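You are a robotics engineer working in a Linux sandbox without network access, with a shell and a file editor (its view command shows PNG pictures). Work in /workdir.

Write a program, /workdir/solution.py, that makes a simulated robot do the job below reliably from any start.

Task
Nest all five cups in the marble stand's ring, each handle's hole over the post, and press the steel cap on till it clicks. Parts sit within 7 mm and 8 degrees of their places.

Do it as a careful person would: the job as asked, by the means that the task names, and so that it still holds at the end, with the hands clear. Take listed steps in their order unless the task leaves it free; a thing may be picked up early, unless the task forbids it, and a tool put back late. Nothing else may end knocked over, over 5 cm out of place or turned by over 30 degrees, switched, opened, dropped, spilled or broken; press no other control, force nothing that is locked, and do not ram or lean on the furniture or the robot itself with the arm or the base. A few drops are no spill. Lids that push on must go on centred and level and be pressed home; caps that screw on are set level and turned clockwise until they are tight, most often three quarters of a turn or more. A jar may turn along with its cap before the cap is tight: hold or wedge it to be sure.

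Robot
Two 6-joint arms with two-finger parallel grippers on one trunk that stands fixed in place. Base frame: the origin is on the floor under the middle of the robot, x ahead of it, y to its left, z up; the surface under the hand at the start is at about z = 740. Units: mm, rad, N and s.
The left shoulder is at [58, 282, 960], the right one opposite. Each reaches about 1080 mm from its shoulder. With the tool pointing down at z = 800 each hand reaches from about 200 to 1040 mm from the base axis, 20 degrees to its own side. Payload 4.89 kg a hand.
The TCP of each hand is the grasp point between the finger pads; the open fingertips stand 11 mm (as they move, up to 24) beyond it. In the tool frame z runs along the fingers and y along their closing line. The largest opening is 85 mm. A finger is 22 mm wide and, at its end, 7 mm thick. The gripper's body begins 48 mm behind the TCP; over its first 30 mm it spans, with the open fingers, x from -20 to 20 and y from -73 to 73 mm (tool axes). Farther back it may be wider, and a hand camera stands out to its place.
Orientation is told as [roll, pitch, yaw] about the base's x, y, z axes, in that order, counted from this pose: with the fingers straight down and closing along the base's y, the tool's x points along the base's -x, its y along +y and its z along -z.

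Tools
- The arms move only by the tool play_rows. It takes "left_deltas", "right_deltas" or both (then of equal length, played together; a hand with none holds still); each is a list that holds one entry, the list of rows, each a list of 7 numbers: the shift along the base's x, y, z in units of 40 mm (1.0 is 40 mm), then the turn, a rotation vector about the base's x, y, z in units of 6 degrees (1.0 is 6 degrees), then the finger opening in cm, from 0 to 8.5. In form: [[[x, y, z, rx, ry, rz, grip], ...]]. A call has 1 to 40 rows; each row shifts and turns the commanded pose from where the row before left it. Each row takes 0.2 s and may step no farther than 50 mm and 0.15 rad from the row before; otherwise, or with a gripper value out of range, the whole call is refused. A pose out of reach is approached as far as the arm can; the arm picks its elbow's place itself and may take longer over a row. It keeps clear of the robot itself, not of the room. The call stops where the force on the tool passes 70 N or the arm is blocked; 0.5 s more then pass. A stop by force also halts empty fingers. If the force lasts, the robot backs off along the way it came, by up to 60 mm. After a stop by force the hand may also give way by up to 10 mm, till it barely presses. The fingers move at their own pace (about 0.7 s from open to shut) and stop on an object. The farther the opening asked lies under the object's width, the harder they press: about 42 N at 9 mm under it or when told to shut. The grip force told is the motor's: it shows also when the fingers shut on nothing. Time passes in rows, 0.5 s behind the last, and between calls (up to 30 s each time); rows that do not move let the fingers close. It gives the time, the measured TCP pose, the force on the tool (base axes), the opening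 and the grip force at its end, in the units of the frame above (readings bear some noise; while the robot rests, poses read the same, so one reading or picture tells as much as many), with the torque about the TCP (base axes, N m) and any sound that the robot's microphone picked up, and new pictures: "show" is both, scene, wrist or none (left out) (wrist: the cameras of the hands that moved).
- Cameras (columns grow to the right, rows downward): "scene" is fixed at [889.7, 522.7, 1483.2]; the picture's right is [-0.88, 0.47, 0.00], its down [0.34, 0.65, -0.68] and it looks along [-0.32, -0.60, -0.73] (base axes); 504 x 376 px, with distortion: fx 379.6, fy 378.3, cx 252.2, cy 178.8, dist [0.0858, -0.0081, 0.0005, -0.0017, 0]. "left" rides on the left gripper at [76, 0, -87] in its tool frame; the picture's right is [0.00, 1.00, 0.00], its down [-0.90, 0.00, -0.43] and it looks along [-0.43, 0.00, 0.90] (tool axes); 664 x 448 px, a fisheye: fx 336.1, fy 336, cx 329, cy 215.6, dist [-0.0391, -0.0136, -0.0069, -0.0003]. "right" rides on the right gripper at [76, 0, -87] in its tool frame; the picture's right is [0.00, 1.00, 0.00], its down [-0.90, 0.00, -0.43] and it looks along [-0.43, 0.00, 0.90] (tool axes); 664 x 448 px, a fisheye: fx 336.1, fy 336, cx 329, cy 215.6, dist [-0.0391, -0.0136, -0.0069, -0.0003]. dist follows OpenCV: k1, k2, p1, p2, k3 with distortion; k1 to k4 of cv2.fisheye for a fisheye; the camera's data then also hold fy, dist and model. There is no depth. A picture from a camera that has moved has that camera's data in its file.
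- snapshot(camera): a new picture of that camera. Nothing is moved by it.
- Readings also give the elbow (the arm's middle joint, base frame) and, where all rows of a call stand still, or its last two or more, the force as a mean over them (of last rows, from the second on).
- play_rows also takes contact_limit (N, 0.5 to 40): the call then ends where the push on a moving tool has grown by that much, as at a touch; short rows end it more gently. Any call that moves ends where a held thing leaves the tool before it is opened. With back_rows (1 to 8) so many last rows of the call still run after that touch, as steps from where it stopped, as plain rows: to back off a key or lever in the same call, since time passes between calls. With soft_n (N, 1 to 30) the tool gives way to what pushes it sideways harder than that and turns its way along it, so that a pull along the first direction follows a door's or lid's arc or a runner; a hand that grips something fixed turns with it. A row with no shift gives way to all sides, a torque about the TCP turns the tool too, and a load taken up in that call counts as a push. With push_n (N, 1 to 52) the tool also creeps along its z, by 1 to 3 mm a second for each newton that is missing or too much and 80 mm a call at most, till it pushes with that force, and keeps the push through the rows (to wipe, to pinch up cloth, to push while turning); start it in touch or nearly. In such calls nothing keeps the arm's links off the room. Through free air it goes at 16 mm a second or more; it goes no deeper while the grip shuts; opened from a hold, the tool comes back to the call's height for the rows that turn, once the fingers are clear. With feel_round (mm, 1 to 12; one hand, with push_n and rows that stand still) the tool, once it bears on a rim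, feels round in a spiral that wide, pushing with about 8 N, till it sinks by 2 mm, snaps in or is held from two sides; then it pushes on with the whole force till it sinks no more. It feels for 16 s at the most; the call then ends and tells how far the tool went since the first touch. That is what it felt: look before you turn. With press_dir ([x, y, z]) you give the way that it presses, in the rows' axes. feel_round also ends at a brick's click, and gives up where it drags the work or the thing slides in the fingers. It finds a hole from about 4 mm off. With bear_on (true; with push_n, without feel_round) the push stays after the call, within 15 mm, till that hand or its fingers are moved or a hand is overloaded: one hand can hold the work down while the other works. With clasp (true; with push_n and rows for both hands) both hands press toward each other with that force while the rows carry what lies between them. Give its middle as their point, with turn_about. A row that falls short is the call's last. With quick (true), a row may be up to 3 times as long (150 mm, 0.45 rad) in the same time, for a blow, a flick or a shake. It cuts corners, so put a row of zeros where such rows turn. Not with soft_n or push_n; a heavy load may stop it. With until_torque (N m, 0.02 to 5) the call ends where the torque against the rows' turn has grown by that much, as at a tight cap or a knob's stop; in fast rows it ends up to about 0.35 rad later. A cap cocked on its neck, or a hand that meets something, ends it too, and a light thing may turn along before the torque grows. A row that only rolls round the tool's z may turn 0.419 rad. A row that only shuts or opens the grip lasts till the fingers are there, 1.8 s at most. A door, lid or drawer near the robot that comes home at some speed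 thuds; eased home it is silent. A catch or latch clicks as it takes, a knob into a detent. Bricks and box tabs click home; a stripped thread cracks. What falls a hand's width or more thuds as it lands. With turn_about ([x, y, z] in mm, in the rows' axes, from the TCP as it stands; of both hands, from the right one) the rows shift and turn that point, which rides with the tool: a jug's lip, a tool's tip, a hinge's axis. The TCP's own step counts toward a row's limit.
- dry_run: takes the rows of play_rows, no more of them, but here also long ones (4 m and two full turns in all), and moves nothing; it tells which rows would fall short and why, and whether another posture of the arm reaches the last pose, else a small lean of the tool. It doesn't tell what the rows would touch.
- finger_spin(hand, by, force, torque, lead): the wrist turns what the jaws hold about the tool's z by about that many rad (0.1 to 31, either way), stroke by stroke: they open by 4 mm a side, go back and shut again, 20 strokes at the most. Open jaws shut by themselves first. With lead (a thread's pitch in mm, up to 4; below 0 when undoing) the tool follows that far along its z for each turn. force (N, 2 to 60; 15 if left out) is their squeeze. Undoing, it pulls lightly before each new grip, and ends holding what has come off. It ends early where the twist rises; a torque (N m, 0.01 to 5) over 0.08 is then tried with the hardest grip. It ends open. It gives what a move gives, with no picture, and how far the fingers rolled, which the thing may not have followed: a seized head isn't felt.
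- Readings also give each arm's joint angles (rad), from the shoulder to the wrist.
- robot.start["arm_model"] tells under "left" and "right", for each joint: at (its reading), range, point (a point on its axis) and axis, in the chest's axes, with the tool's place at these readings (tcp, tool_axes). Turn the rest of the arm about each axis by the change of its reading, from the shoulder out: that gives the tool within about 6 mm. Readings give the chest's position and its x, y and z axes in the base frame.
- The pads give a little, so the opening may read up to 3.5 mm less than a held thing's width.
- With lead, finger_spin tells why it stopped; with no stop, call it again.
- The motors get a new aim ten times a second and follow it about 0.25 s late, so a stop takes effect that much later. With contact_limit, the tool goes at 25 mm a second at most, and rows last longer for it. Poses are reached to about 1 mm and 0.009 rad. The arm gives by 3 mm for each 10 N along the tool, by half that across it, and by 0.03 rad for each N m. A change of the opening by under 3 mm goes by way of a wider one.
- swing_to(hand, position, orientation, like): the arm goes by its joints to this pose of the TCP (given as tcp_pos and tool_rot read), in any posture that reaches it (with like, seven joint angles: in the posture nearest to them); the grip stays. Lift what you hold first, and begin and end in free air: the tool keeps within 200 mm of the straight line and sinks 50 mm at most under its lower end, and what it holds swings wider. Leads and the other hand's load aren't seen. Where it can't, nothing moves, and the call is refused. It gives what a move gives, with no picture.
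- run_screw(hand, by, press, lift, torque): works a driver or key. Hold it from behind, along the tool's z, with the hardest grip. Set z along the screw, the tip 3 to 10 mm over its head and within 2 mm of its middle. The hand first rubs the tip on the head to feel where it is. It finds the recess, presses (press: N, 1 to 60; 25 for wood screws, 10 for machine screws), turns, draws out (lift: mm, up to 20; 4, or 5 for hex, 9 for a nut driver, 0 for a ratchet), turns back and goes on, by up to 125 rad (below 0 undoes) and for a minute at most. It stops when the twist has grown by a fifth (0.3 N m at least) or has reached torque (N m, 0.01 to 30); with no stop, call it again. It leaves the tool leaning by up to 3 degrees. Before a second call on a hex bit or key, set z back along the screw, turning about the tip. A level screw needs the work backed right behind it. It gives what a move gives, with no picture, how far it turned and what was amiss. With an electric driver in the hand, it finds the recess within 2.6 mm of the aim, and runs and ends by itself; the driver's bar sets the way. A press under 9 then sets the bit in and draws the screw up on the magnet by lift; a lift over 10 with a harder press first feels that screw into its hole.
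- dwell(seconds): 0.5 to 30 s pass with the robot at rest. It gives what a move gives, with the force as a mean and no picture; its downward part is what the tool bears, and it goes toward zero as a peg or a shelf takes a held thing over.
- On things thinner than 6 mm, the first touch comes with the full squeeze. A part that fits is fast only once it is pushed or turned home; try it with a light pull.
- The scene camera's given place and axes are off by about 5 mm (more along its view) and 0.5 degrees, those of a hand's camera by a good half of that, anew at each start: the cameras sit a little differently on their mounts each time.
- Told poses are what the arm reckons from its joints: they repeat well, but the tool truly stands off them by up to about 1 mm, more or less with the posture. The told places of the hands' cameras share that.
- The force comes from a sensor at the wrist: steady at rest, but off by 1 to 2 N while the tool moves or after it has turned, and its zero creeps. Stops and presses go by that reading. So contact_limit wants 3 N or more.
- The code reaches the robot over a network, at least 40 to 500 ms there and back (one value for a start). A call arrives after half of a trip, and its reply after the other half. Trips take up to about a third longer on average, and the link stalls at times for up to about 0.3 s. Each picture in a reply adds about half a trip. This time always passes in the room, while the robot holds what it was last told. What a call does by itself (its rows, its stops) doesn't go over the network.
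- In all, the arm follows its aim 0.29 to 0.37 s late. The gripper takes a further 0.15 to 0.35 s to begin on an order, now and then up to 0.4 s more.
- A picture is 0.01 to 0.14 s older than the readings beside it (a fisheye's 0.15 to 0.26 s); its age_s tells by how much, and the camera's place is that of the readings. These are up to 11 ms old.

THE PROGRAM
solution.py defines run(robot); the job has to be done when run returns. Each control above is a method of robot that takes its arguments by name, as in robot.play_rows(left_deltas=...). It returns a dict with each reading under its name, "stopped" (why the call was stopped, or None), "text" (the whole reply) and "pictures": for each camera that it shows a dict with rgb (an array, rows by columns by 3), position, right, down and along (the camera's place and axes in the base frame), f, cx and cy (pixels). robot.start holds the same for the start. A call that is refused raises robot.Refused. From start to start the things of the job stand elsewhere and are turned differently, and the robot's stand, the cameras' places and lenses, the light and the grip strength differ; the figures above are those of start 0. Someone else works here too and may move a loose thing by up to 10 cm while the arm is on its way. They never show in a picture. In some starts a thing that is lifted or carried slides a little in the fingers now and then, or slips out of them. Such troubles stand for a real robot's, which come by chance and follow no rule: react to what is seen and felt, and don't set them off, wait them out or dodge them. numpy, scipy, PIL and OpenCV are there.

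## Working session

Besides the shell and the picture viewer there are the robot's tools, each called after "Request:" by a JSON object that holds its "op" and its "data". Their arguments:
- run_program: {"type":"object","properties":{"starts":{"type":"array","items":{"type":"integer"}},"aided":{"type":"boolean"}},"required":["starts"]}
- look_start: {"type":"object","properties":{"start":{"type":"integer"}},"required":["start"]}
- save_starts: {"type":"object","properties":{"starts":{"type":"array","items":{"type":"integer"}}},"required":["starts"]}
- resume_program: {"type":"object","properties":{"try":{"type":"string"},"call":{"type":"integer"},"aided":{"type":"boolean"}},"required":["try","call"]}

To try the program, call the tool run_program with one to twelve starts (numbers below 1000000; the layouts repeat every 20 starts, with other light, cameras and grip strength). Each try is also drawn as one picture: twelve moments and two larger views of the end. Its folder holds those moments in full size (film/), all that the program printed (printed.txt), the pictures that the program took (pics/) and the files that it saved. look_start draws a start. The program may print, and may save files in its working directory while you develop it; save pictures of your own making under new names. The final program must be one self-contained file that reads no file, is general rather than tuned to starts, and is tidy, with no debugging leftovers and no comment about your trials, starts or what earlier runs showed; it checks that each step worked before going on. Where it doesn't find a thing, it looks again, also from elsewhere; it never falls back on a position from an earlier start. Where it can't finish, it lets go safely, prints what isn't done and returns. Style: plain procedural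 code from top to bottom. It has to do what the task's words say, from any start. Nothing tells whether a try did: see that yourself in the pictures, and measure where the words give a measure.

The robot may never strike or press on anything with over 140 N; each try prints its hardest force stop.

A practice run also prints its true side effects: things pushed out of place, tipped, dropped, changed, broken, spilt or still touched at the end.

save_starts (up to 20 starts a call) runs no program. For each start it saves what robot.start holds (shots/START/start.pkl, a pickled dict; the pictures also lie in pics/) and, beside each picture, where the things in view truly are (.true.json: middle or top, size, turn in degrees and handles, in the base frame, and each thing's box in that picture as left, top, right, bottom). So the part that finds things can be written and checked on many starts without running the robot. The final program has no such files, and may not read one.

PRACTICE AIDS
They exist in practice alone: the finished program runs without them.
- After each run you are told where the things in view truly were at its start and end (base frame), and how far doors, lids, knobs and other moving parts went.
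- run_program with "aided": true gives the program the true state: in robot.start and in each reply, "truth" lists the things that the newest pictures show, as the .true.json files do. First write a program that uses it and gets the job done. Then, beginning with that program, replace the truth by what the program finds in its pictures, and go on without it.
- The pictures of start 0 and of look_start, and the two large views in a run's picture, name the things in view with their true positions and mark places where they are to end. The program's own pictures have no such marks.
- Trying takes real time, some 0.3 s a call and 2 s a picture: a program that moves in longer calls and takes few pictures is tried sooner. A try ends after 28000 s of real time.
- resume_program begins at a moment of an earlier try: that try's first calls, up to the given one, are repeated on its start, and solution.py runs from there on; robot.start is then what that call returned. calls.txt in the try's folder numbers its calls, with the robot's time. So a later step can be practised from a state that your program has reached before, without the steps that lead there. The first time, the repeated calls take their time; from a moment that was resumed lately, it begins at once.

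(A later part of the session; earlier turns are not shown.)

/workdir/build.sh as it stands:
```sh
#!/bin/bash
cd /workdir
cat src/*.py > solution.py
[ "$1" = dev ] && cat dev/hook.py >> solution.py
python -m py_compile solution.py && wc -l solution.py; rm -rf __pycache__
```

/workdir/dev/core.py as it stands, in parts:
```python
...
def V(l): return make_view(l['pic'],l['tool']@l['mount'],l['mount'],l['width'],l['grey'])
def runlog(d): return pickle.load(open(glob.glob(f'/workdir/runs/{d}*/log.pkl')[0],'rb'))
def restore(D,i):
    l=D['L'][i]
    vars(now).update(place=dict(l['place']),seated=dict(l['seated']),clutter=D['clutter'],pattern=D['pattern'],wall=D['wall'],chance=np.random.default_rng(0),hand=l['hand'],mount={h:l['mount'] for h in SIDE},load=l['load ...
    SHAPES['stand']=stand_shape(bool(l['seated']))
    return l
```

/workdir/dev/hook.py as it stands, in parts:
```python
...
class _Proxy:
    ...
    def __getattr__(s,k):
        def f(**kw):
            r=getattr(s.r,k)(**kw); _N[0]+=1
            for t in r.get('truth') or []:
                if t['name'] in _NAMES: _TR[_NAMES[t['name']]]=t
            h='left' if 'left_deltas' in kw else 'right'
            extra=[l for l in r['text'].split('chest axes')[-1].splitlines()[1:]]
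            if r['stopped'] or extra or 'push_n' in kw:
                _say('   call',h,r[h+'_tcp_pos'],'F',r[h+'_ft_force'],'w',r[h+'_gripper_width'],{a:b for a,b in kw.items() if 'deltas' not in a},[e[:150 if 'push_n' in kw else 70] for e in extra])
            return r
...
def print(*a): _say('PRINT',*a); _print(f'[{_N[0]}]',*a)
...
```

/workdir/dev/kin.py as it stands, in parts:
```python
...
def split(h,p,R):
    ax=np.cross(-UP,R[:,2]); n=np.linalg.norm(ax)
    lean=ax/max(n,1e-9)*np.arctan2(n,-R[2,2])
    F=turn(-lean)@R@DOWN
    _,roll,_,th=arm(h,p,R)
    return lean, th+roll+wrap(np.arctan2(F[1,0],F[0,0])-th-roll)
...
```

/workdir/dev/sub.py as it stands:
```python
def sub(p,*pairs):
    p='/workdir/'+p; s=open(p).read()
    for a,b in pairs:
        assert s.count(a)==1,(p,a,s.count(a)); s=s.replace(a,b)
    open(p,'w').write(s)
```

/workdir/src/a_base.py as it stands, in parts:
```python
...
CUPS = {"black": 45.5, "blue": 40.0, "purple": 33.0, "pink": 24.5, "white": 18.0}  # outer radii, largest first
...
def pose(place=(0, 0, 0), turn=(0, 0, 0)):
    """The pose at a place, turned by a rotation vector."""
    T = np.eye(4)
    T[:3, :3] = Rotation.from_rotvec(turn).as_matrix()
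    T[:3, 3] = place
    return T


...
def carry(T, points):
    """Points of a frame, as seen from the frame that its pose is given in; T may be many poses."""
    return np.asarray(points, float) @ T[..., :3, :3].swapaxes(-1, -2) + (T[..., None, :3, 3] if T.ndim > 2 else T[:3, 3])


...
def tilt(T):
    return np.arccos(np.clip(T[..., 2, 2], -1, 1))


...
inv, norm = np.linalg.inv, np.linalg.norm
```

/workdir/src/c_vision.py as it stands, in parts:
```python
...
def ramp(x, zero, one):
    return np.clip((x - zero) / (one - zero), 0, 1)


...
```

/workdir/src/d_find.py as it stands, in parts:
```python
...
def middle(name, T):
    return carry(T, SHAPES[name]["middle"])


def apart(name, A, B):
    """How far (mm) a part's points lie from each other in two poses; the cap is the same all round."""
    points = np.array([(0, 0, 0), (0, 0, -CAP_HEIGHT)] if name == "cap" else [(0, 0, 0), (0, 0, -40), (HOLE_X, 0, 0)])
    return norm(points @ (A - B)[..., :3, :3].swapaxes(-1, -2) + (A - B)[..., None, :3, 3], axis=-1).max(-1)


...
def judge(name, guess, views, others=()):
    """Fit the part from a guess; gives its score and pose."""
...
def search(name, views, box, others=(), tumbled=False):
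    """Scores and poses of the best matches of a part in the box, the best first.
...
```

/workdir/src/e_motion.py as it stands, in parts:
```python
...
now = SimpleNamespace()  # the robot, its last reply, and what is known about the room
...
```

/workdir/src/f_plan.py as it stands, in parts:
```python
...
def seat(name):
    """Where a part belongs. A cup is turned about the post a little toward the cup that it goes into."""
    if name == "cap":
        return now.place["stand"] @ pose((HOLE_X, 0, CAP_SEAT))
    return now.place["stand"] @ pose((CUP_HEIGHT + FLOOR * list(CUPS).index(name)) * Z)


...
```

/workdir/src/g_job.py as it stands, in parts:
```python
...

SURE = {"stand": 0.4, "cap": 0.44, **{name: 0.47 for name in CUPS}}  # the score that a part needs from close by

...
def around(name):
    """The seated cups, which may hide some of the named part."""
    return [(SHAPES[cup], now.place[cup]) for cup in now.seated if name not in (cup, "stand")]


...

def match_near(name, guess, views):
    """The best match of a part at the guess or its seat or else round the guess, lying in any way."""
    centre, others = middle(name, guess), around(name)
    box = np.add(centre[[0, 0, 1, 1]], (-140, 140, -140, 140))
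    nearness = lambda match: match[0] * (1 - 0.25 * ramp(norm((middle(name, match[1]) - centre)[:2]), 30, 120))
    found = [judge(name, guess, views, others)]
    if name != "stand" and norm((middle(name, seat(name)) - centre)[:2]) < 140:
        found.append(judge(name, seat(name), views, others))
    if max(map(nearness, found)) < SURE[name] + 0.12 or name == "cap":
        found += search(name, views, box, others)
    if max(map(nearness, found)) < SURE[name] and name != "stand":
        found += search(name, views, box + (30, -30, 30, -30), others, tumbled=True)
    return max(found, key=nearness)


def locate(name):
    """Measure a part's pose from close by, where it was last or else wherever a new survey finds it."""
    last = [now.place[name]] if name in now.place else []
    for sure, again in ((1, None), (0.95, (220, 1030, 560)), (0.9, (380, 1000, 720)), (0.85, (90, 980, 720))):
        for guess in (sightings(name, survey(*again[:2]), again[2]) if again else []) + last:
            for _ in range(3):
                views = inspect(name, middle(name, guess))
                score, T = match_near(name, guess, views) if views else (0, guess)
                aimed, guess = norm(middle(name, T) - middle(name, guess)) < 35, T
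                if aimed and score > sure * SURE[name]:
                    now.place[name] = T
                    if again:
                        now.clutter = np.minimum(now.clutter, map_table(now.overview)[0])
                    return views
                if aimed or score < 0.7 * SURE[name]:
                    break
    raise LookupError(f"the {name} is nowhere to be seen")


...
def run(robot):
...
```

```bash
cd /workdir; cat > dev/t41.py <<'E'
exec(open('/workdir/dev/core.py').read())
import re
from multiprocessing import Pool
def job(run):
    D=runlog(run); out=[]; seen=[]; nf=0
    for line in open(f'/workdir/runs/{run}/log.txt'):
        m=re.search(r'match cap \[([\d, ]+)\] ([\d.]+) \[([-\d., ]+)\].*ERR \[([-\d., ]+)\]',line)
        if not m: continue
        ids=eval('['+m[1]+']'); p=np.array(eval('['+m[3]+']')); err=norm(eval('['+m[4]+']'))
        if sum(norm(p-q)<(20 if err<25 else 100) for q in seen)>=(1 if err>25 else 6 if float(m[2])<.33 else 2): continue
        seen.append(p)
        l=restore(D,ids[-1]); ls=[D['L'][i] for i in ids]; vs=[V(x) for x in ls]; tr=l['truth'].get('cap')
        aim=np.mean([carry(x['tool'],(-15,0,85)) for x in ls],0); aim[2]=764 if p[2]<800 else 848
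        t=time.time(); s,T=match_near('cap',pose(aim),vs); e=carry(T,-12*Z)-tr['centre']
        out.append(f"{run[-2:]} {ids[0]} old {m[2]} {'T' if err<5 else 'N' if err<25 else 'F'} new {s:.2f} {'T' if norm(e)<2.5 else 'N' if norm(e)<25 else 'F'} off{norm((middle('cap',T)-aim)[:2]):.0f} z{T[2,3]:.0f} t{np.degrees(tilt(T)):.0f}/{tr['tilt']} {e.round(1) if norm(e)<25 else T[:2,3].round()} {time.time()-t:.0f}s")
    return out
if __name__=='__main__':
    runs=[r.split('/')[-1] for r in sorted(glob.glob('/workdir/runs/013_*'))]
    with Pool(2) as P:
        for r in P.imap(job,runs): print('\n'.join(r),flush=True)
E
time OMP_NUM_THREADS=1 OPENBLAS_NUM_THREADS=1 python dev/t41.py | awk '{printf "%-80s", $0; if (NR%2==0) print ""}'
```

```text
61 60 old 0.48 T new 0.93 T off2 z764 t1/0 [-0.2 -0.7 -0.1] 5s                  61 69 old 0.42 T new 0.79 T off1 z764 t0/0 [-0.1 -0.4 -0.4] 4s                  
61 120 old 0.53 T new 1.02 T off1 z764 t0/0 [-1.  -0.6 -0.3] 5s                 61 128 old 0.50 T new 0.96 T off3 z764 t1/0 [-0.6 -0.4 -0.3] 5s                 
61 136 old 0.47 T new 0.58 T off0 z848 t1/0 [ 0.2 -0.8 -0.3] 6s                 61 145 old 0.31 F new 0.37 F off85 z810 t48/0 [ 525. -578.] 23s                 
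61 148 old 0.24 F new 0.33 F off106 z834 t21/0 [ 466. -678.] 25s                61 172 old 0.26 F new 0.48 T off47 z848 t1/0 [-0.  -0.6  0.3] 6s                
61 190 old 0.41 T new 0.44 T off1 z848 t0/0 [-0.2 -0.7 -0.2] 22s                61 211 old 0.21 F new 0.32 F off78 z808 t131/0 [ 775. -469.] 19s                
61 214 old 0.39 F new 0.40 F off120 z801 t147/0 [ 425. -704.] 23s               62 257 old 0.55 T new 1.04 T off2 z763 t0/0 [-0.5 -0.8 -1.1] 8s                 
62 265 old 0.51 T new 1.00 T off2 z763 t0/0 [-0.1 -0.2 -1.4] 3s                 62 273 old 0.55 T new 1.07 T off2 z763 t1/0 [-0.  -0.8 -1.5] 3s                 
62 281 old 0.27 T new 0.69 T off152 z751 t88/90 [-1.5 -0.8 -1.7] 4s             62 290 old 0.31 F new 0.36 F off129 z835 t29/90 [ 874. -606.] 23s               
62 293 old 0.24 F new 0.38 F off114 z824 t95/90 [ 725. -718.] 25s               62 311 old 0.31 T new 0.62 T off152 z752 t88/90 [-0.4 -0.6 -0.6] 4s             
62 314 old 0.31 T new 0.79 T off4 z751 t90/90 [-1.  -0.6 -1.2] 5s               62 326 old 0.24 F new 0.42 F off83 z821 t87/90 [ 824. -470.] 22s                
                                                                                65 84 old 0.47 T new 0.92 T off0 z763 t1/0 [ 0.2  0.3 -0.7] 3s                  
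65 93 old 0.49 T new 0.95 T off1 z763 t0/0 [ 0.3 -0.  -0.8] 3s                  65 138 old 0.50 T new 0.69 T off3 z847 t0/0 [-0.2 -0.3 -0.9] 5s                 
65 147 old 0.24 F new 0.36 F off113 z835 t56/0 [ 507. -666.] 23s                65 153 old 0.29 F new 0.22 F off115 z754 t76/0 [ 685. -717.] 22s                
65 168 old 0.21 F new 0.59 T off38 z847 t0/0 [-0.1 -0.4 -1.1] 7s                66 58 old 0.46 T new 0.91 T off3 z763 t1/0 [-0.1 -0.4 -0.8] 3s                  
66 67 old 0.45 T new 0.85 T off2 z763 t1/0 [ 0.  -0.3 -1.2] 3s                  67 72 old 0.41 T new 0.83 T off2 z763 t1/0 [-0.4 -0.9 -0.7] 3s                  
67 81 old 0.41 T new 0.83 T off2 z763 t1/0 [-0.2 -0.6 -0.8] 3s                  67 102 old 0.36 F new 0.34 F off133 z754 t93/0 [ 776. -594.] 23s                
67 105 old 0.42 F new 0.33 F off142 z839 t34/0 [ 887. -676.] 20s                67 108 old 0.23 F new 0.40 F off108 z821 t98/0 [ 768. -716.] 23s                
67 135 old 0.28 T new 0.71 T off1 z763 t1/0 [-0.5 -0.4 -1. ] 3s                 67 249 old 0.29 T new 0.72 T off2 z763 t0/0 [-0.3 -0.5 -0.8] 3s                 
67 354 old 0.32 T new 0.82 T off1 z763 t1/0 [-0.3 -0.8 -0.8] 3s                 67 420 old 0.32 T new 0.69 T off2 z763 t1/0 [-0.6 -0.6 -0.7] 3s                 
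68 102 old 0.44 T new 0.89 T off1 z768 t0/0 [-0.2 -0.7 -1.2] 3s                 68 111 old 0.48 T new 0.96 T off1 z768 t0/0 [-0.3 -0.7 -1.2] 4s                 
68 122 old 0.47 T new 0.48 T off3 z846 t0/0 [ 0.  -0.1 -1. ] 6s                 68 131 old 0.17 F new 0.38 F off49 z752 t78/0 [ 289. -250.] 16s                 
68 135 old 0.49 T new 0.51 T off1 z846 t1/0 [-0.2 -0.5 -0.8] 6s                 68 147 old 0.28 F new 0.51 F off84 z824 t124/0 [ 563. -620.] 24s                
68 150 old 0.32 F new 0.28 F off88 z831 t93/0 [ 499. -590.] 23s                 68 153 old 0.27 F new 0.45 F off108 z824 t116/0 [ 596. -723.] 22s               
71 68 old 0.49 T new 0.93 T off3 z763 t1/0 [-0.  -0.  -0.8] 3s                  71 77 old 0.48 T new 0.88 T off3 z763 t0/0 [-0.1 -0.1 -0.7] 3s                  
77 66 old 0.39 T new 0.79 T off2 z753 t78/78 [ 0.4 -0.6 -0.7] 3s                77 75 old 0.40 T new 0.82 T off4 z753 t78/78 [ 0.3 -0.3 -0.6] 3s                
77 81 old 0.29 F new 0.28 F off45 z837 t37/78 [ 474. -125.] 23s                 77 96 old 0.23 F new 0.29 F off121 z822 t156/78 [ 717. -637.] 22s               
77 99 old 0.24 F new 0.30 F off78 z758 t84/78 [ 570. -102.] 22s                 80 68 old 0.47 T new 0.90 T off1 z764 t1/0 [-0.1  0.7 -0.4] 5s                  
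80 77 old 0.49 T new 0.89 T off1 z763 t0/0 [ 0.1  0.1 -1.1] 5s                  80 97 old 0.53 T new 0.63 T off1 z846 t1/0 [-0.6  0.8 -1.1] 5s                  
real	5m18.936s
user	8m56.816s
sys	0m57.813s
```

```bash
cd /workdir; cat > /tmp/p6.py <<'E'
exec(open('/workdir/dev/sub.py').read())
s=open('/workdir/src/g_job.py').read()
s=s[:s.index('def match_near')]+'''def match_near(name, guess, views):
    """The best match of a part at the guess or its seat or else round the guess, lying in any way."""
    centre, others = middle(name, guess), around(name)
    away = lambda part, T: norm((middle(part, T) - centre)[:2])
    worth = lambda match: match[0] * (1 - 0.25 * ramp(away(name, match[1]), 30, 120))
    box = np.add(centre[[0, 0, 1, 1]], (-140, 140, -140, 140))
    found = [judge(name, guess, views, others)]
    if name != "stand" and away(name, seat(name)) < 140:
        score, T = judge(name, seat(name), views, others)
        if apart(name, T, seat(name)) < 6:  # chance matches are rarer at a pose that was foretold
            found.append((score * (1.4 if name == "cap" else 1.15), T))
    if max(map(worth, found)) < SURE[name] + 0.12:
        found += search(name, views, box, others)
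    if max(map(worth, found)) < SURE[name] and name != "stand" and any(away(*part) < 170 for part in now.place.items() if part[0] != name):
        found += search(name, views, box + (30, -30, 30, -30), others, tumbled=True)
    return max(found, key=worth)


'''+s[s.index('def locate(name)'):]
open('/workdir/src/g_job.py','w').write(s)
sub('src/g_job.py',('"cap": 0.44','"cap": 0.55'))
E
python /tmp/p6.py; cat > dev/t42.py <<'E'
exec(open('/workdir/dev/core.py').read())
import re
# the cap judged on the bare post; cups judged at their seat before they are there
for run in [r.split('/')[-1] for r in sorted(glob.glob('/workdir/runs/013_*'))]:
    D=runlog(run); o=[]
    for line in open(f'/workdir/runs/{run}/log.txt'):
        m=re.search(r'match (\w+) \[([\d, ]+)\] ([\d.]+) \[([-\d., ]+)\].*ERR \[([-\d., ]+)\]',line)
        if not m or m[1]=='cap': continue
        ids=eval('['+m[2]+']'); p=np.array(eval('['+m[4]+']'))
        if norm(eval('['+m[5]+']'))>5 or (p[2]<797 and m[1]!='stand'): continue
        restore(D,ids[-1]); vs=[V(D['L'][i]) for i in ids]
        if m[1]=='stand':
            if now.seated: continue
            nx='black'
        else: now.seated[m[1]]=inv(now.place['stand'])@seat(m[1]); now.place[m[1]]=seat(m[1]); nx=[*CUPS,'cap'][list(CUPS).index(m[1])+1]
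        s,T=judge(nx,seat(nx),vs,around(nx)); o.append(f"{nx} {s:.2f}/{apart(nx,T,seat(nx)):.0f}")
    print(run,*o)
E
python dev/t42.py
```

```text
013_start61 black 0.00/3 black 0.00/5 blue 0.00/4 purple 0.00/6 pink 0.00/5 white 0.00/4 cap 0.11/2
013_start62 black 0.00/4 blue 0.00/4 blue 0.00/6 purple 0.00/5 pink 0.00/4 white 0.00/6 cap 0.07/2
013_start63 black 0.00/3 blue 0.00/4 purple 0.00/4 pink 0.00/4 white 0.00/5
013_start65 black 0.00/3 blue 0.00/6 purple 0.00/6 pink 0.00/6 white 0.00/4 cap 0.08/4
013_start66 black 0.00/3 blue 0.00/4 purple 0.00/5 pink 0.00/4 white 0.00/4 cap 0.09/2
013_start67 black 0.00/2 black 0.00/3 blue 0.00/1 purple 0.00/5 pink 0.00/5 white 0.00/7 cap 0.13/2
013_start68 black 0.00/4 blue 0.00/4 purple 0.00/5 pink 0.00/5 white 0.00/5 cap 0.18/1
013_start71 black 0.00/3 blue 0.00/4 purple 0.00/4 pink 0.00/4 white 0.00/4 cap 0.19/3
013_start77 black 0.00/7 blue 0.00/3 purple 0.00/4 pink 0.00/4 white 0.00/6 cap 0.20/2
013_start80 black 0.00/3 blue 0.00/4 purple 0.00/5 pink 0.00/3 white 0.00/5 cap 0.19/3
```

```bash
cd /workdir; cat > /tmp/p7.py <<'E'
exec(open('/workdir/dev/sub.py').read())
sub('src/g_job.py',('(1.4 if name','(1.6 if name'))
sub('dev/hook.py',("            r=getattr(s.r,k)(**kw); _N[0]+=1\n","            if now.reply['time']>2200: raise TimeoutError('dev cap')\n            r=getattr(s.r,k)(**kw); _N[0]+=1\n"),
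("            if r['stopped'] or extra","            if 'short' in r['text']: extra.append(r['text'][:120])\n            if r['stopped'] or extra"))
E
python /tmp/p7.py; ./build.sh dev
```

```text
1236 solution.py
```

Request:
{"op": "run_program", "data": {"starts": [69,70,72,73,74,75,76,78,79,82,83,97], "aided": true}}

```text
start 69: the program did not end by itself; ended at 517 s after 216 calls; force stops 0; side effects: none; picture: runs/015_start69/film.png
truly, at the start (base frame, mm): marble cup stand middle [676.0, 5.0, 788.0], turned -90.0 degrees; black nesting cup middle [840.0, -273.0, 765.0], turned -15.0 degrees; blue nesting cup middle [685.0, 233.0, 768.0], turned -94.0 degrees; purple nesting cup middle [823.0, 111.0, 763.0], turned -105.0 degrees; pink nesting cup middle [516.0, -346.0, 763.0], turned -38.0 degrees; white nesting cup middle [477.0, 152.0, 763.0], turned -60.0 degrees; steel end cap middle [566.0, -111.0, 752.0], turned -13.0 degrees; stand pillar middle [566.0, 402.0, 789.0], turned -90.0 degrees; stand pillar middle [618.0, 402.0, 789.0], turned -90.0 degrees; wafer roll middle [666.0, 402.0, 783.0], turned -90.0 degrees; green drying mat middle [693.0, 231.0, 742.0], turned -88.0 degrees; cream drying mat middle [658.0, -259.0, 742.0], turned -89.0 degrees; wafer roll middle [702.0, 402.0, 783.0], turned -90.0 degrees; wafer roll middle [738.0, 402.0, 783.0], turned -90.0 degrees; pink ice cream ball middle [576.0, 490.0, 771.0], turned -20.0 degrees; wafer roll middle [774.0, 402.0, 783.0], turned -90.0 degrees
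truly, at the end (base frame, mm): marble cup stand middle [676.0, 5.0, 788.0], turned -90.0 degrees; black nesting cup middle [676.0, 7.0, 781.0], turned -90.0 degrees; blue nesting cup middle [677.0, 5.0, 785.0], turned -90.0 degrees; purple nesting cup middle [677.0, 1.0, 789.0], turned -91.0 degrees; pink nesting cup middle [676.0, -2.0, 793.0], turned -90.0 degrees; white nesting cup middle [676.0, -7.0, 797.0], turned -90.0 degrees; steel end cap middle [566.0, -111.0, 752.0], turned -13.0 degrees; cream drying mat middle [658.0, -259.0, 742.0], turned -89.0 degrees; green drying mat middle [693.0, 231.0, 742.0], turned -88.0 degrees; pink ice cream ball middle [576.0, 490.0, 771.0], turned -20.0 degrees; stand pillar middle [566.0, 402.0, 789.0], turned -90.0 degrees

start 70: the program ran to its end; ended at 692 s after 295 calls; force stops 0; side effects: none; picture: runs/015_start70/film.png
truly, at the start (base frame, mm): marble cup stand middle [674.0, 55.0, 788.0], turned -84.0 degrees; black nesting cup middle [831.0, 91.0, 763.0], turned 83.0 degrees; blue nesting cup middle [687.0, 294.0, 768.0], turned -98.0 degrees; purple nesting cup middle [819.0, 262.0, 768.0], turned 36.0 degrees; pink nesting cup middle [499.0, -260.0, 762.0], turned -151.0 degrees; white nesting cup middle [545.0, 27.0, 763.0], turned -77.0 degrees; steel end cap middle [519.0, 143.0, 752.0], turned -37.0 degrees; stand pillar middle [618.0, 452.0, 789.0], turned -90.0 degrees; stand pillar middle [566.0, 452.0, 789.0], turned -90.0 degrees; wafer roll middle [666.0, 452.0, 783.0], turned -90.0 degrees; wafer roll middle [702.0, 452.0, 783.0], turned -90.0 degrees; wafer roll middle [738.0, 452.0, 783.0], turned -90.0 degrees; wafer roll middle [774.0, 452.0, 783.0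], turned -90.0 degrees; purple ice cream ball middle [646.0, 540.0, 771.0], turned 120.0 degrees; pink ice cream ball middle [576.0, 540.0, 771.0], turned -20.0 degrees; blue ice cream ball middle [716.0, 540.0, 771.0], turned -90.0 degrees
truly, at the end (base frame, mm): marble cup stand middle [674.0, 55.0, 788.0], turned -84.0 degrees; black nesting cup middle [673.0, 57.0, 781.0], turned -84.0 degrees; blue nesting cup middle [674.0, 54.0, 785.0], turned -84.0 degrees; purple nesting cup middle [673.0, 51.0, 789.0], turned -84.0 degrees; pink nesting cup middle [674.0, 47.0, 793.0], turned -84.0 degrees; white nesting cup middle [675.0, 43.0, 797.0], turned -84.0 degrees; steel end cap middle [680.0, -3.0, 835.0], turned 26.0 degrees; purple t-shirt middle [389.0, -607.0, 771.0], its own corners (two of the hem, then the upper outer ends) [[333.0, -686.0, 742.0], [312.0, -512.0, 745.0], [380.0, -541.0, 741.0], [389.0, -628.0, 741.0]], the middle of its top edge [407.0, -532.0, 746.0], 19% lying open; pink ice cream ball middle [576.0, 540.0, 771.0], turned -20.0 degrees; stand pillar middle [566.0, 452.0, 789.0], turned -90.0 degrees
[84] blue: it slipped out of the fingers
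[135] purple: it has moved
[295] The five cups are nested and the cap has clicked home.

start 72: the program ran to its end; ended at 780 s after 307 calls; force stops 0; side effects: none; picture: runs/015_start72/film.png
truly, at the start (base frame, mm): marble cup stand middle [627.0, 56.0, 788.0], turned -71.0 degrees; black nesting cup middle [373.0, -82.0, 763.0], turned 149.0 degrees; blue nesting cup middle [580.0, 299.0, 768.0], turned -92.0 degrees; purple nesting cup middle [829.0, 144.0, 763.0], turned -175.0 degrees; pink nesting cup middle [593.0, -255.0, 770.0], turned 102.0 degrees; white nesting cup middle [448.0, 94.0, 763.0], turned -165.0 degrees; steel end cap middle [555.0, -128.0, 757.0], turned 145.0 degrees; green drying mat middle [588.0, 298.0, 742.0], turned -86.0 degrees; cream drying mat middle [636.0, -180.0, 742.0], turned -90.0 degrees; stand pillar middle [568.0, 452.0, 789.0], turned -90.0 degrees; wafer roll middle [616.0, 452.0, 783.0], turned -90.0 degrees; wafer roll middle [652.0, 452.0, 783.0], turned -90.0 degrees; wafer roll middle [688.0, 452.0, 783.0], turned -90.0 degrees; stand pillar middle [516.0, 452.0, 789.0], turned -90.0 degrees; wafer roll middle [724.0, 452.0, 783.0], turned -90.0 degrees; topping board middle [651.0, 500.0, 755.0], turned -90.0 degrees
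truly, at the end (base frame, mm): marble cup stand middle [627.0, 57.0, 788.0], turned -71.0 degrees; black nesting cup middle [626.0, 59.0, 781.0], turned -72.0 degrees; blue nesting cup middle [628.0, 56.0, 785.0], turned -73.0 degrees; purple nesting cup middle [628.0, 53.0, 789.0], turned -72.0 degrees; pink nesting cup middle [628.0, 48.0, 793.0], turned -71.0 degrees; white nesting cup middle [631.0, 45.0, 797.0], turned -71.0 degrees; steel end cap middle [646.0, 2.0, 835.0], turned -112.0 degrees; purple t-shirt middle [339.0, -607.0, 771.0], its own corners (two of the hem, then the upper outer ends) [[283.0, -686.0, 742.0], [261.0, -512.0, 745.0], [330.0, -541.0, 741.0], [339.0, -629.0, 741.0]], the middle of its top edge [356.0, -533.0, 746.0], 19% lying open; stand pillar middle [516.0, 452.0, 789.0], turned -90.0 degrees; stand pillar middle [568.0, 452.0, 789.0], turned -90.0 degrees; checked dishcloth middle [601.0, -600.0, 742.0], its own corners [[464.0, -471.0, 741.0], [462.0, -731.0, 741.0], [739.0, -736.0, 741.0], [735.0, -464.0, 741.0]], 97% lying open
[87] blue: it slipped out of the fingers
[146] purple: it slipped out of the fingers
[307] The five cups are nested and the cap has clicked home.

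start 73: the program ran to its end; ended at 1526 s after 597 calls; force stops 0; side effects: none; picture: runs/015_start73/film.png
truly, at the start (base frame, mm): marble cup stand middle [655.0, 76.0, 788.0], turned 19.0 degrees; black nesting cup middle [804.0, -177.0, 768.0], turned 168.0 degrees; blue nesting cup middle [834.0, 85.0, 763.0], turned -83.0 degrees; purple nesting cup middle [925.0, 315.0, 764.0], turned -38.0 degrees; pink nesting cup middle [557.0, -158.0, 768.0], turned -99.0 degrees; white nesting cup middle [533.0, 281.0, 759.0], turned -179.0 degrees; steel end cap middle [475.0, 66.0, 752.0], turned -69.0 degrees; stand pillar middle [566.0, 502.0, 789.0], turned -90.0 degrees; cream drying mat middle [691.0, -141.0, 742.0], turned -87.0 degrees; stand pillar middle [618.0, 502.0, 789.0], turned -90.0 degrees; wafer roll middle [666.0, 502.0, 783.0], turned -90.0 degrees; wafer roll middle [702.0, 502.0, 783.0], turned -90.0 degrees; green drying mat middle [734.0, 324.0, 742.0], turned -86.0 degrees; wafer roll middle [738.0, 502.0, 783.0], turned -90.0 degrees; wafer roll middle [774.0, 502.0, 783.0], turned -90.0 degrees; pink ice cream ball middle [576.0, 590.0, 771.0], turned -20.0 degrees
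truly, at the end (base frame, mm): marble cup stand middle [463.0, -47.0, 788.0], turned 35.0 degrees; black nesting cup middle [459.0, -44.0, 784.0], turned 34.0 degrees; blue nesting cup middle [514.0, -95.0, 778.0], turned 65.0 degrees; purple nesting cup middle [464.0, -42.0, 788.0], turned 35.0 degrees; pink nesting cup middle [468.0, -42.0, 792.0], turned 37.0 degrees; white nesting cup middle [473.0, -40.0, 796.0], turned 38.0 degrees; steel end cap middle [510.0, -13.0, 835.0], turned -40.0 degrees; purple t-shirt middle [389.0, -557.0, 771.0], its own corners (two of the hem, then the upper outer ends) [[333.0, -636.0, 742.0], [311.0, -462.0, 745.0], [380.0, -491.0, 741.0], [389.0, -579.0, 741.0]], the middle of its top edge [406.0, -483.0, 746.0], 19% lying open; stand pillar middle [566.0, 502.0, 789.0], turned -90.0 degrees; pink ice cream ball middle [576.0, 590.0, 771.0], turned -20.0 degrees; stand pillar middle [618.0, 502.0, 789.0], turned -90.0 degrees
[51] black: it slipped out of the fingers
[67] black: it slipped out of the fingers
[162] purple: it does not lie in the fingers as it should
[165] purple: the arm did not get there
[195] purple: the stand is no longer where it was
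[298] purple: it does not go in
[367] purple: it does not go in
[443] purple: it slipped out of the fingers
[506] white: it slipped out of the fingers
[597] The five cups are nested and the cap has clicked home.

start 74: the program ran to its end; ended at 656 s after 263 calls; force stops 0; side effects: none; picture: runs/015_start74/film.png
truly, at the start (base frame, mm): marble cup stand middle [652.0, -44.0, 788.0], turned -77.0 degrees; black nesting cup middle [730.0, -349.0, 769.0], turned 103.0 degrees; blue nesting cup middle [582.0, 158.0, 768.0], turned 96.0 degrees; purple nesting cup middle [768.0, 159.0, 768.0], turned -132.0 degrees; pink nesting cup middle [832.0, -78.0, 763.0], turned -50.0 degrees; white nesting cup middle [489.0, -15.0, 763.0], turned -132.0 degrees; steel end cap middle [625.0, -239.0, 757.0], turned 29.0 degrees; stand pillar middle [568.0, 352.0, 789.0], turned -90.0 degrees; stand pillar middle [516.0, 352.0, 789.0], turned -90.0 degrees; wafer roll middle [616.0, 352.0, 783.0], turned -90.0 degrees; wafer roll middle [652.0, 352.0, 783.0], turned -90.0 degrees; green drying mat middle [624.0, 176.0, 742.0], turned -86.0 degrees; wafer roll middle [688.0, 352.0, 783.0], turned -90.0 degrees; wafer roll middle [724.0, 352.0, 783.0], turned -90.0 degrees; pink ice cream ball middle [526.0, 440.0, 771.0], turned -20.0 degrees; purple ice cream ball middle [596.0, 440.0, 771.0], turned 120.0 degrees
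truly, at the end (base frame, mm): marble cup stand middle [652.0, -44.0, 788.0], turned -77.0 degrees; black nesting cup middle [652.0, -41.0, 781.0], turned -77.0 degrees; blue nesting cup middle [652.0, -46.0, 785.0], turned -77.0 degrees; purple nesting cup middle [654.0, -49.0, 789.0], turned -77.0 degrees; pink nesting cup middle [655.0, -52.0, 793.0], turned -77.0 degrees; white nesting cup middle [656.0, -56.0, 797.0], turned -77.0 degrees; steel end cap middle [666.0, -101.0, 835.0], turned -133.0 degrees; purple t-shirt middle [339.0, -707.0, 771.0], its own corners (two of the hem, then the upper outer ends) [[283.0, -786.0, 742.0], [261.0, -612.0, 745.0], [330.0, -641.0, 741.0], [339.0, -729.0, 741.0]], the middle of its top edge [356.0, -633.0, 746.0], 19% lying open; pink ice cream ball middle [526.0, 440.0, 771.0], turned -20.0 degrees; stand pillar middle [516.0, 352.0, 789.0], turned -90.0 degrees; checked dishcloth middle [601.0, -700.0, 742.0], its own corners [[464.0, -571.0, 741.0], [462.0, -831.0, 741.0], [739.0, -836.0, 741.0], [735.0, -564.0, 741.0]], 97% lying open
[263] The five cups are nested and the cap has clicked home.

start 75: the simulator could not run this start; take another

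start 76: the simulator could not run this start; take another

start 78: the program ran to its end; ended at 767 s after 283 calls; force stops 0; side effects: none; picture: runs/015_start78/film.png
truly, at the start (base frame, mm): marble cup stand middle [596.0, 56.0, 788.0], turned -19.0 degrees; black nesting cup middle [872.0, -206.0, 768.0], turned 119.0 degrees; blue nesting cup middle [861.0, 328.0, 768.0], turned -177.0 degrees; purple nesting cup middle [775.0, 66.0, 763.0], turned -112.0 degrees; pink nesting cup middle [650.0, -221.0, 768.0], turned -69.0 degrees; white nesting cup middle [454.0, 297.0, 763.0], turned 132.0 degrees; steel end cap middle [556.0, -64.0, 752.0], turned -26.0 degrees; stand pillar middle [616.0, 452.0, 789.0], turned -90.0 degrees; stand pillar middle [668.0, 452.0, 789.0], turned -90.0 degrees; wafer roll middle [716.0, 452.0, 783.0], turned -90.0 degrees; wafer roll middle [752.0, 452.0, 783.0], turned -90.0 degrees; wafer roll middle [788.0, 452.0, 783.0], turned -90.0 degrees; green drying mat middle [816.0, 259.0, 742.0], turned -97.0 degrees; wafer roll middle [824.0, 452.0, 783.0], turned -90.0 degrees; pink ice cream ball middle [626.0, 540.0, 771.0], turned -20.0 degrees; purple ice cream ball middle [696.0, 540.0, 771.0], turned 120.0 degrees
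truly, at the end (base frame, mm): marble cup stand middle [595.0, 53.0, 788.0], turned -20.0 degrees; black nesting cup middle [593.0, 54.0, 781.0], turned -21.0 degrees; blue nesting cup middle [596.0, 51.0, 785.0], turned -20.0 degrees; purple nesting cup middle [599.0, 52.0, 789.0], turned -20.0 degrees; pink nesting cup middle [604.0, 51.0, 793.0], turned -22.0 degrees; white nesting cup middle [607.0, 49.0, 797.0], turned -21.0 degrees; steel end cap middle [650.0, 32.0, 835.0], turned 55.0 degrees; purple t-shirt middle [439.0, -607.0, 771.0], its own corners (two of the hem, then the upper outer ends) [[383.0, -686.0, 742.0], [361.0, -512.0, 745.0], [430.0, -541.0, 741.0], [439.0, -629.0, 741.0]], the middle of its top edge [456.0, -533.0, 746.0], 19% lying open; pink ice cream ball middle [626.0, 540.0, 771.0], turned -20.0 degrees; stand pillar middle [616.0, 452.0, 789.0], turned -90.0 degrees
[283] The five cups are nested and the cap has clicked home.

start 79: the simulator could not run this start; take another

start 82: the program ran to its end; ended at 916 s after 365 calls; force stops 0; side effects: none; picture: runs/015_start82/film.png
truly, at the start (base frame, mm): marble cup stand middle [730.0, 53.0, 788.0], turned -87.0 degrees; black nesting cup middle [892.0, -134.0, 768.0], turned 6.0 degrees; blue nesting cup middle [904.0, 75.0, 763.0], turned -68.0 degrees; purple nesting cup middle [915.0, 282.0, 763.0], turned -26.0 degrees; pink nesting cup middle [738.0, -120.0, 768.0], turned 112.0 degrees; white nesting cup middle [703.0, 173.0, 754.0], turned 9.0 degrees; steel end cap middle [619.0, 94.0, 752.0], turned 19.0 degrees; cream drying mat middle [754.0, -188.0, 742.0], turned -69.0 degrees; stand pillar middle [616.0, 452.0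, 789.0], turned -90.0 degrees; stand pillar middle [668.0, 452.0, 789.0], turned -90.0 degrees; wafer roll middle [716.0, 452.0, 783.0], turned -90.0 degrees; green drying mat middle [733.0, 287.0, 742.0], turned -89.0 degrees; pink ice cream ball middle [626.0, 540.0, 771.0], turned -20.0 degrees; wafer roll middle [752.0, 452.0, 783.0], turned -90.0 degrees
truly, at the end (base frame, mm): marble cup stand middle [730.0, 53.0, 788.0], turned -87.0 degrees; black nesting cup middle [729.0, 57.0, 781.0], turned -86.0 degrees; blue nesting cup middle [730.0, 54.0, 785.0], turned -87.0 degrees; purple nesting cup middle [731.0, 49.0, 789.0], turned -88.0 degrees; pink nesting cup middle [732.0, 45.0, 793.0], turned -88.0 degrees; white nesting cup middle [731.0, 41.0, 797.0], turned -88.0 degrees; steel end cap middle [733.0, -5.0, 835.0], turned -25.0 degrees; purple t-shirt middle [439.0, -607.0, 771.0], its own corners (two of the hem, then the upper outer ends) [[383.0, -686.0, 742.0], [361.0, -512.0, 745.0], [430.0, -541.0, 741.0], [439.0, -629.0, 741.0]], the middle of its top edge [456.0, -533.0, 746.0], 19% lying open; pink ice cream ball middle [626.0, 540.0, 771.0], turned -20.0 degrees; stand pillar middle [616.0, 452.0, 789.0], turned -90.0 degrees
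[138] purple: it does not lie in the fingers as it should
[365] The five cups are nested and the cap has clicked home.

start 83: the program ran to its end; ended at 900 s after 352 calls; force stops 0; side effects: none; picture: runs/015_start83/film.png
truly, at the start (base frame, mm): marble cup stand middle [633.0, 17.0, 788.0], turned -90.0 degrees; black nesting cup middle [742.0, -277.0, 768.0], turned -117.0 degrees; blue nesting cup middle [782.0, 21.0, 763.0], turned -92.0 degrees; purple nesting cup middle [715.0, 313.0, 768.0], turned 134.0 degrees; pink nesting cup middle [456.0, 94.0, 763.0], turned 156.0 degrees; white nesting cup middle [522.0, 302.0, 750.0], turned 87.0 degrees; steel end cap middle [542.0, -198.0, 757.0], turned 48.0 degrees; cream drying mat middle [679.0, -192.0, 742.0], turned -95.0 degrees; green drying mat middle [679.0, 295.0, 742.0], turned -85.0 degrees; stand pillar middle [568.0, 452.0, 789.0], turned -90.0 degrees; stand pillar middle [516.0, 452.0, 789.0], turned -90.0 degrees; wafer roll middle [616.0, 452.0, 783.0], turned -90.0 degrees; wafer roll middle [652.0, 452.0, 783.0], turned -90.0 degrees; wafer roll middle [688.0, 452.0, 783.0], turned -90.0 degrees; wafer roll middle [724.0, 452.0, 783.0], turned -90.0 degrees; checked dishcloth middle [601.0, -600.0, 742.0], its own corners [[464.0, -471.0, 741.0], [462.0, -731.0, 741.0], [739.0, -736.0, 741.0], [735.0, -464.0, 741.0]], 97% lying open
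truly, at the end (base frame, mm): marble cup stand middle [633.0, 17.0, 788.0], turned -90.0 degrees; black nesting cup middle [633.0, 20.0, 781.0], turned -90.0 degrees; blue nesting cup middle [633.0, 17.0, 785.0], turned -90.0 degrees; purple nesting cup middle [634.0, 14.0, 789.0], turned -90.0 degrees; pink nesting cup middle [633.0, 10.0, 793.0], turned -90.0 degrees; white nesting cup middle [633.0, 5.0, 797.0], turned -90.0 degrees; steel end cap middle [633.0, -41.0, 835.0], turned 27.0 degrees; purple t-shirt middle [339.0, -607.0, 771.0], its own corners (two of the hem, then the upper outer ends) [[283.0, -686.0, 742.0], [261.0, -512.0, 745.0], [330.0, -541.0, 741.0], [339.0, -629.0, 741.0]], the middle of its top edge [356.0, -533.0, 746.0], 19% lying open; stand pillar middle [516.0, 452.0, 789.0], turned -90.0 degrees; stand pillar middle [568.0, 452.0, 789.0], turned -90.0 degrees; purple ice cream ball middle [596.0, 540.0, 771.0], turned 120.0 degrees; checked dishcloth middle [601.0, -600.0, 742.0], its own corners [[464.0, -471.0, 741.0], [462.0, -731.0, 741.0], [739.0, -736.0, 741.0], [735.0, -464.0, 741.0]], 97% lying open
[45] black: it slipped out of the fingers
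[140] purple: it slipped out of the fingers
[154] purple: it slipped out of the fingers
[352] The five cups are nested and the cap has clicked home.

start 97: the program ran to its end; ended at 714 s after 278 calls; force stops 0; side effects: none; picture: runs/015_start97/film.png
truly, at the start (base frame, mm): marble cup stand middle [511.0, -98.0, 788.0], turned -145.0 degrees; black nesting cup middle [718.0, -272.0, 768.0], turned -145.0 degrees; blue nesting cup middle [773.0, -74.0, 763.0], turned -117.0 degrees; purple nesting cup middle [754.0, 184.0, 767.0], turned -103.0 degrees; pink nesting cup middle [550.0, -358.0, 771.0], turned 91.0 degrees; white nesting cup middle [585.0, 229.0, 768.0], turned 7.0 degrees; steel end cap middle [463.0, -348.0, 751.0], turned 131.0 degrees; checked dishcloth middle [601.0, -700.0, 742.0], its own corners [[464.0, -571.0, 741.0], [463.0, -831.0, 741.0], [740.0, -836.0, 741.0], [735.0, -564.0, 741.0]], 97% lying open; purple t-shirt middle [339.0, -707.0, 771.0], its own corners (two of the hem, then the upper outer ends) [[283.0, -786.0, 742.0], [262.0, -612.0, 745.0], [330.0, -641.0, 741.0], [339.0, -728.0, 741.0]], the middle of its top edge [357.0, -632.0, 746.0], 19% lying open; green drying mat middle [599.0, 194.0, 742.0], turned -97.0 degrees; cream drying mat middle [629.0, -295.0, 742.0], turned -96.0 degrees; stand pillar middle [568.0, 352.0, 789.0], turned -90.0 degrees; stand pillar middle [516.0, 352.0, 789.0], turned -90.0 degrees
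truly, at the end (base frame, mm): marble cup stand middle [511.0, -98.0, 788.0], turned -145.0 degrees; black nesting cup middle [513.0, -96.0, 781.0], turned -146.0 degrees; blue nesting cup middle [511.0, -97.0, 785.0], turned -145.0 degrees; purple nesting cup middle [508.0, -100.0, 789.0], turned -145.0 degrees; pink nesting cup middle [505.0, -103.0, 793.0], turned -145.0 degrees; white nesting cup middle [502.0, -105.0, 797.0], turned -145.0 degrees; steel end cap middle [464.0, -131.0, 835.0], turned 140.0 degrees; purple t-shirt middle [339.0, -707.0, 771.0], its own corners (two of the hem, then the upper outer ends) [[283.0, -786.0, 742.0], [262.0, -612.0, 745.0], [330.0, -641.0, 741.0], [339.0, -728.0, 741.0]], the middle of its top edge [357.0, -632.0, 746.0], 19% lying open; stand pillar middle [516.0, 352.0, 789.0], turned -90.0 degrees; checked dishcloth middle [601.0, -700.0, 742.0], its own corners [[464.0, -571.0, 741.0], [463.0, -831.0, 741.0], [740.0, -836.0, 741.0], [735.0, -564.0, 741.0]], 97% lying open
[278] The five cups are nested and the cap has clicked home.
```

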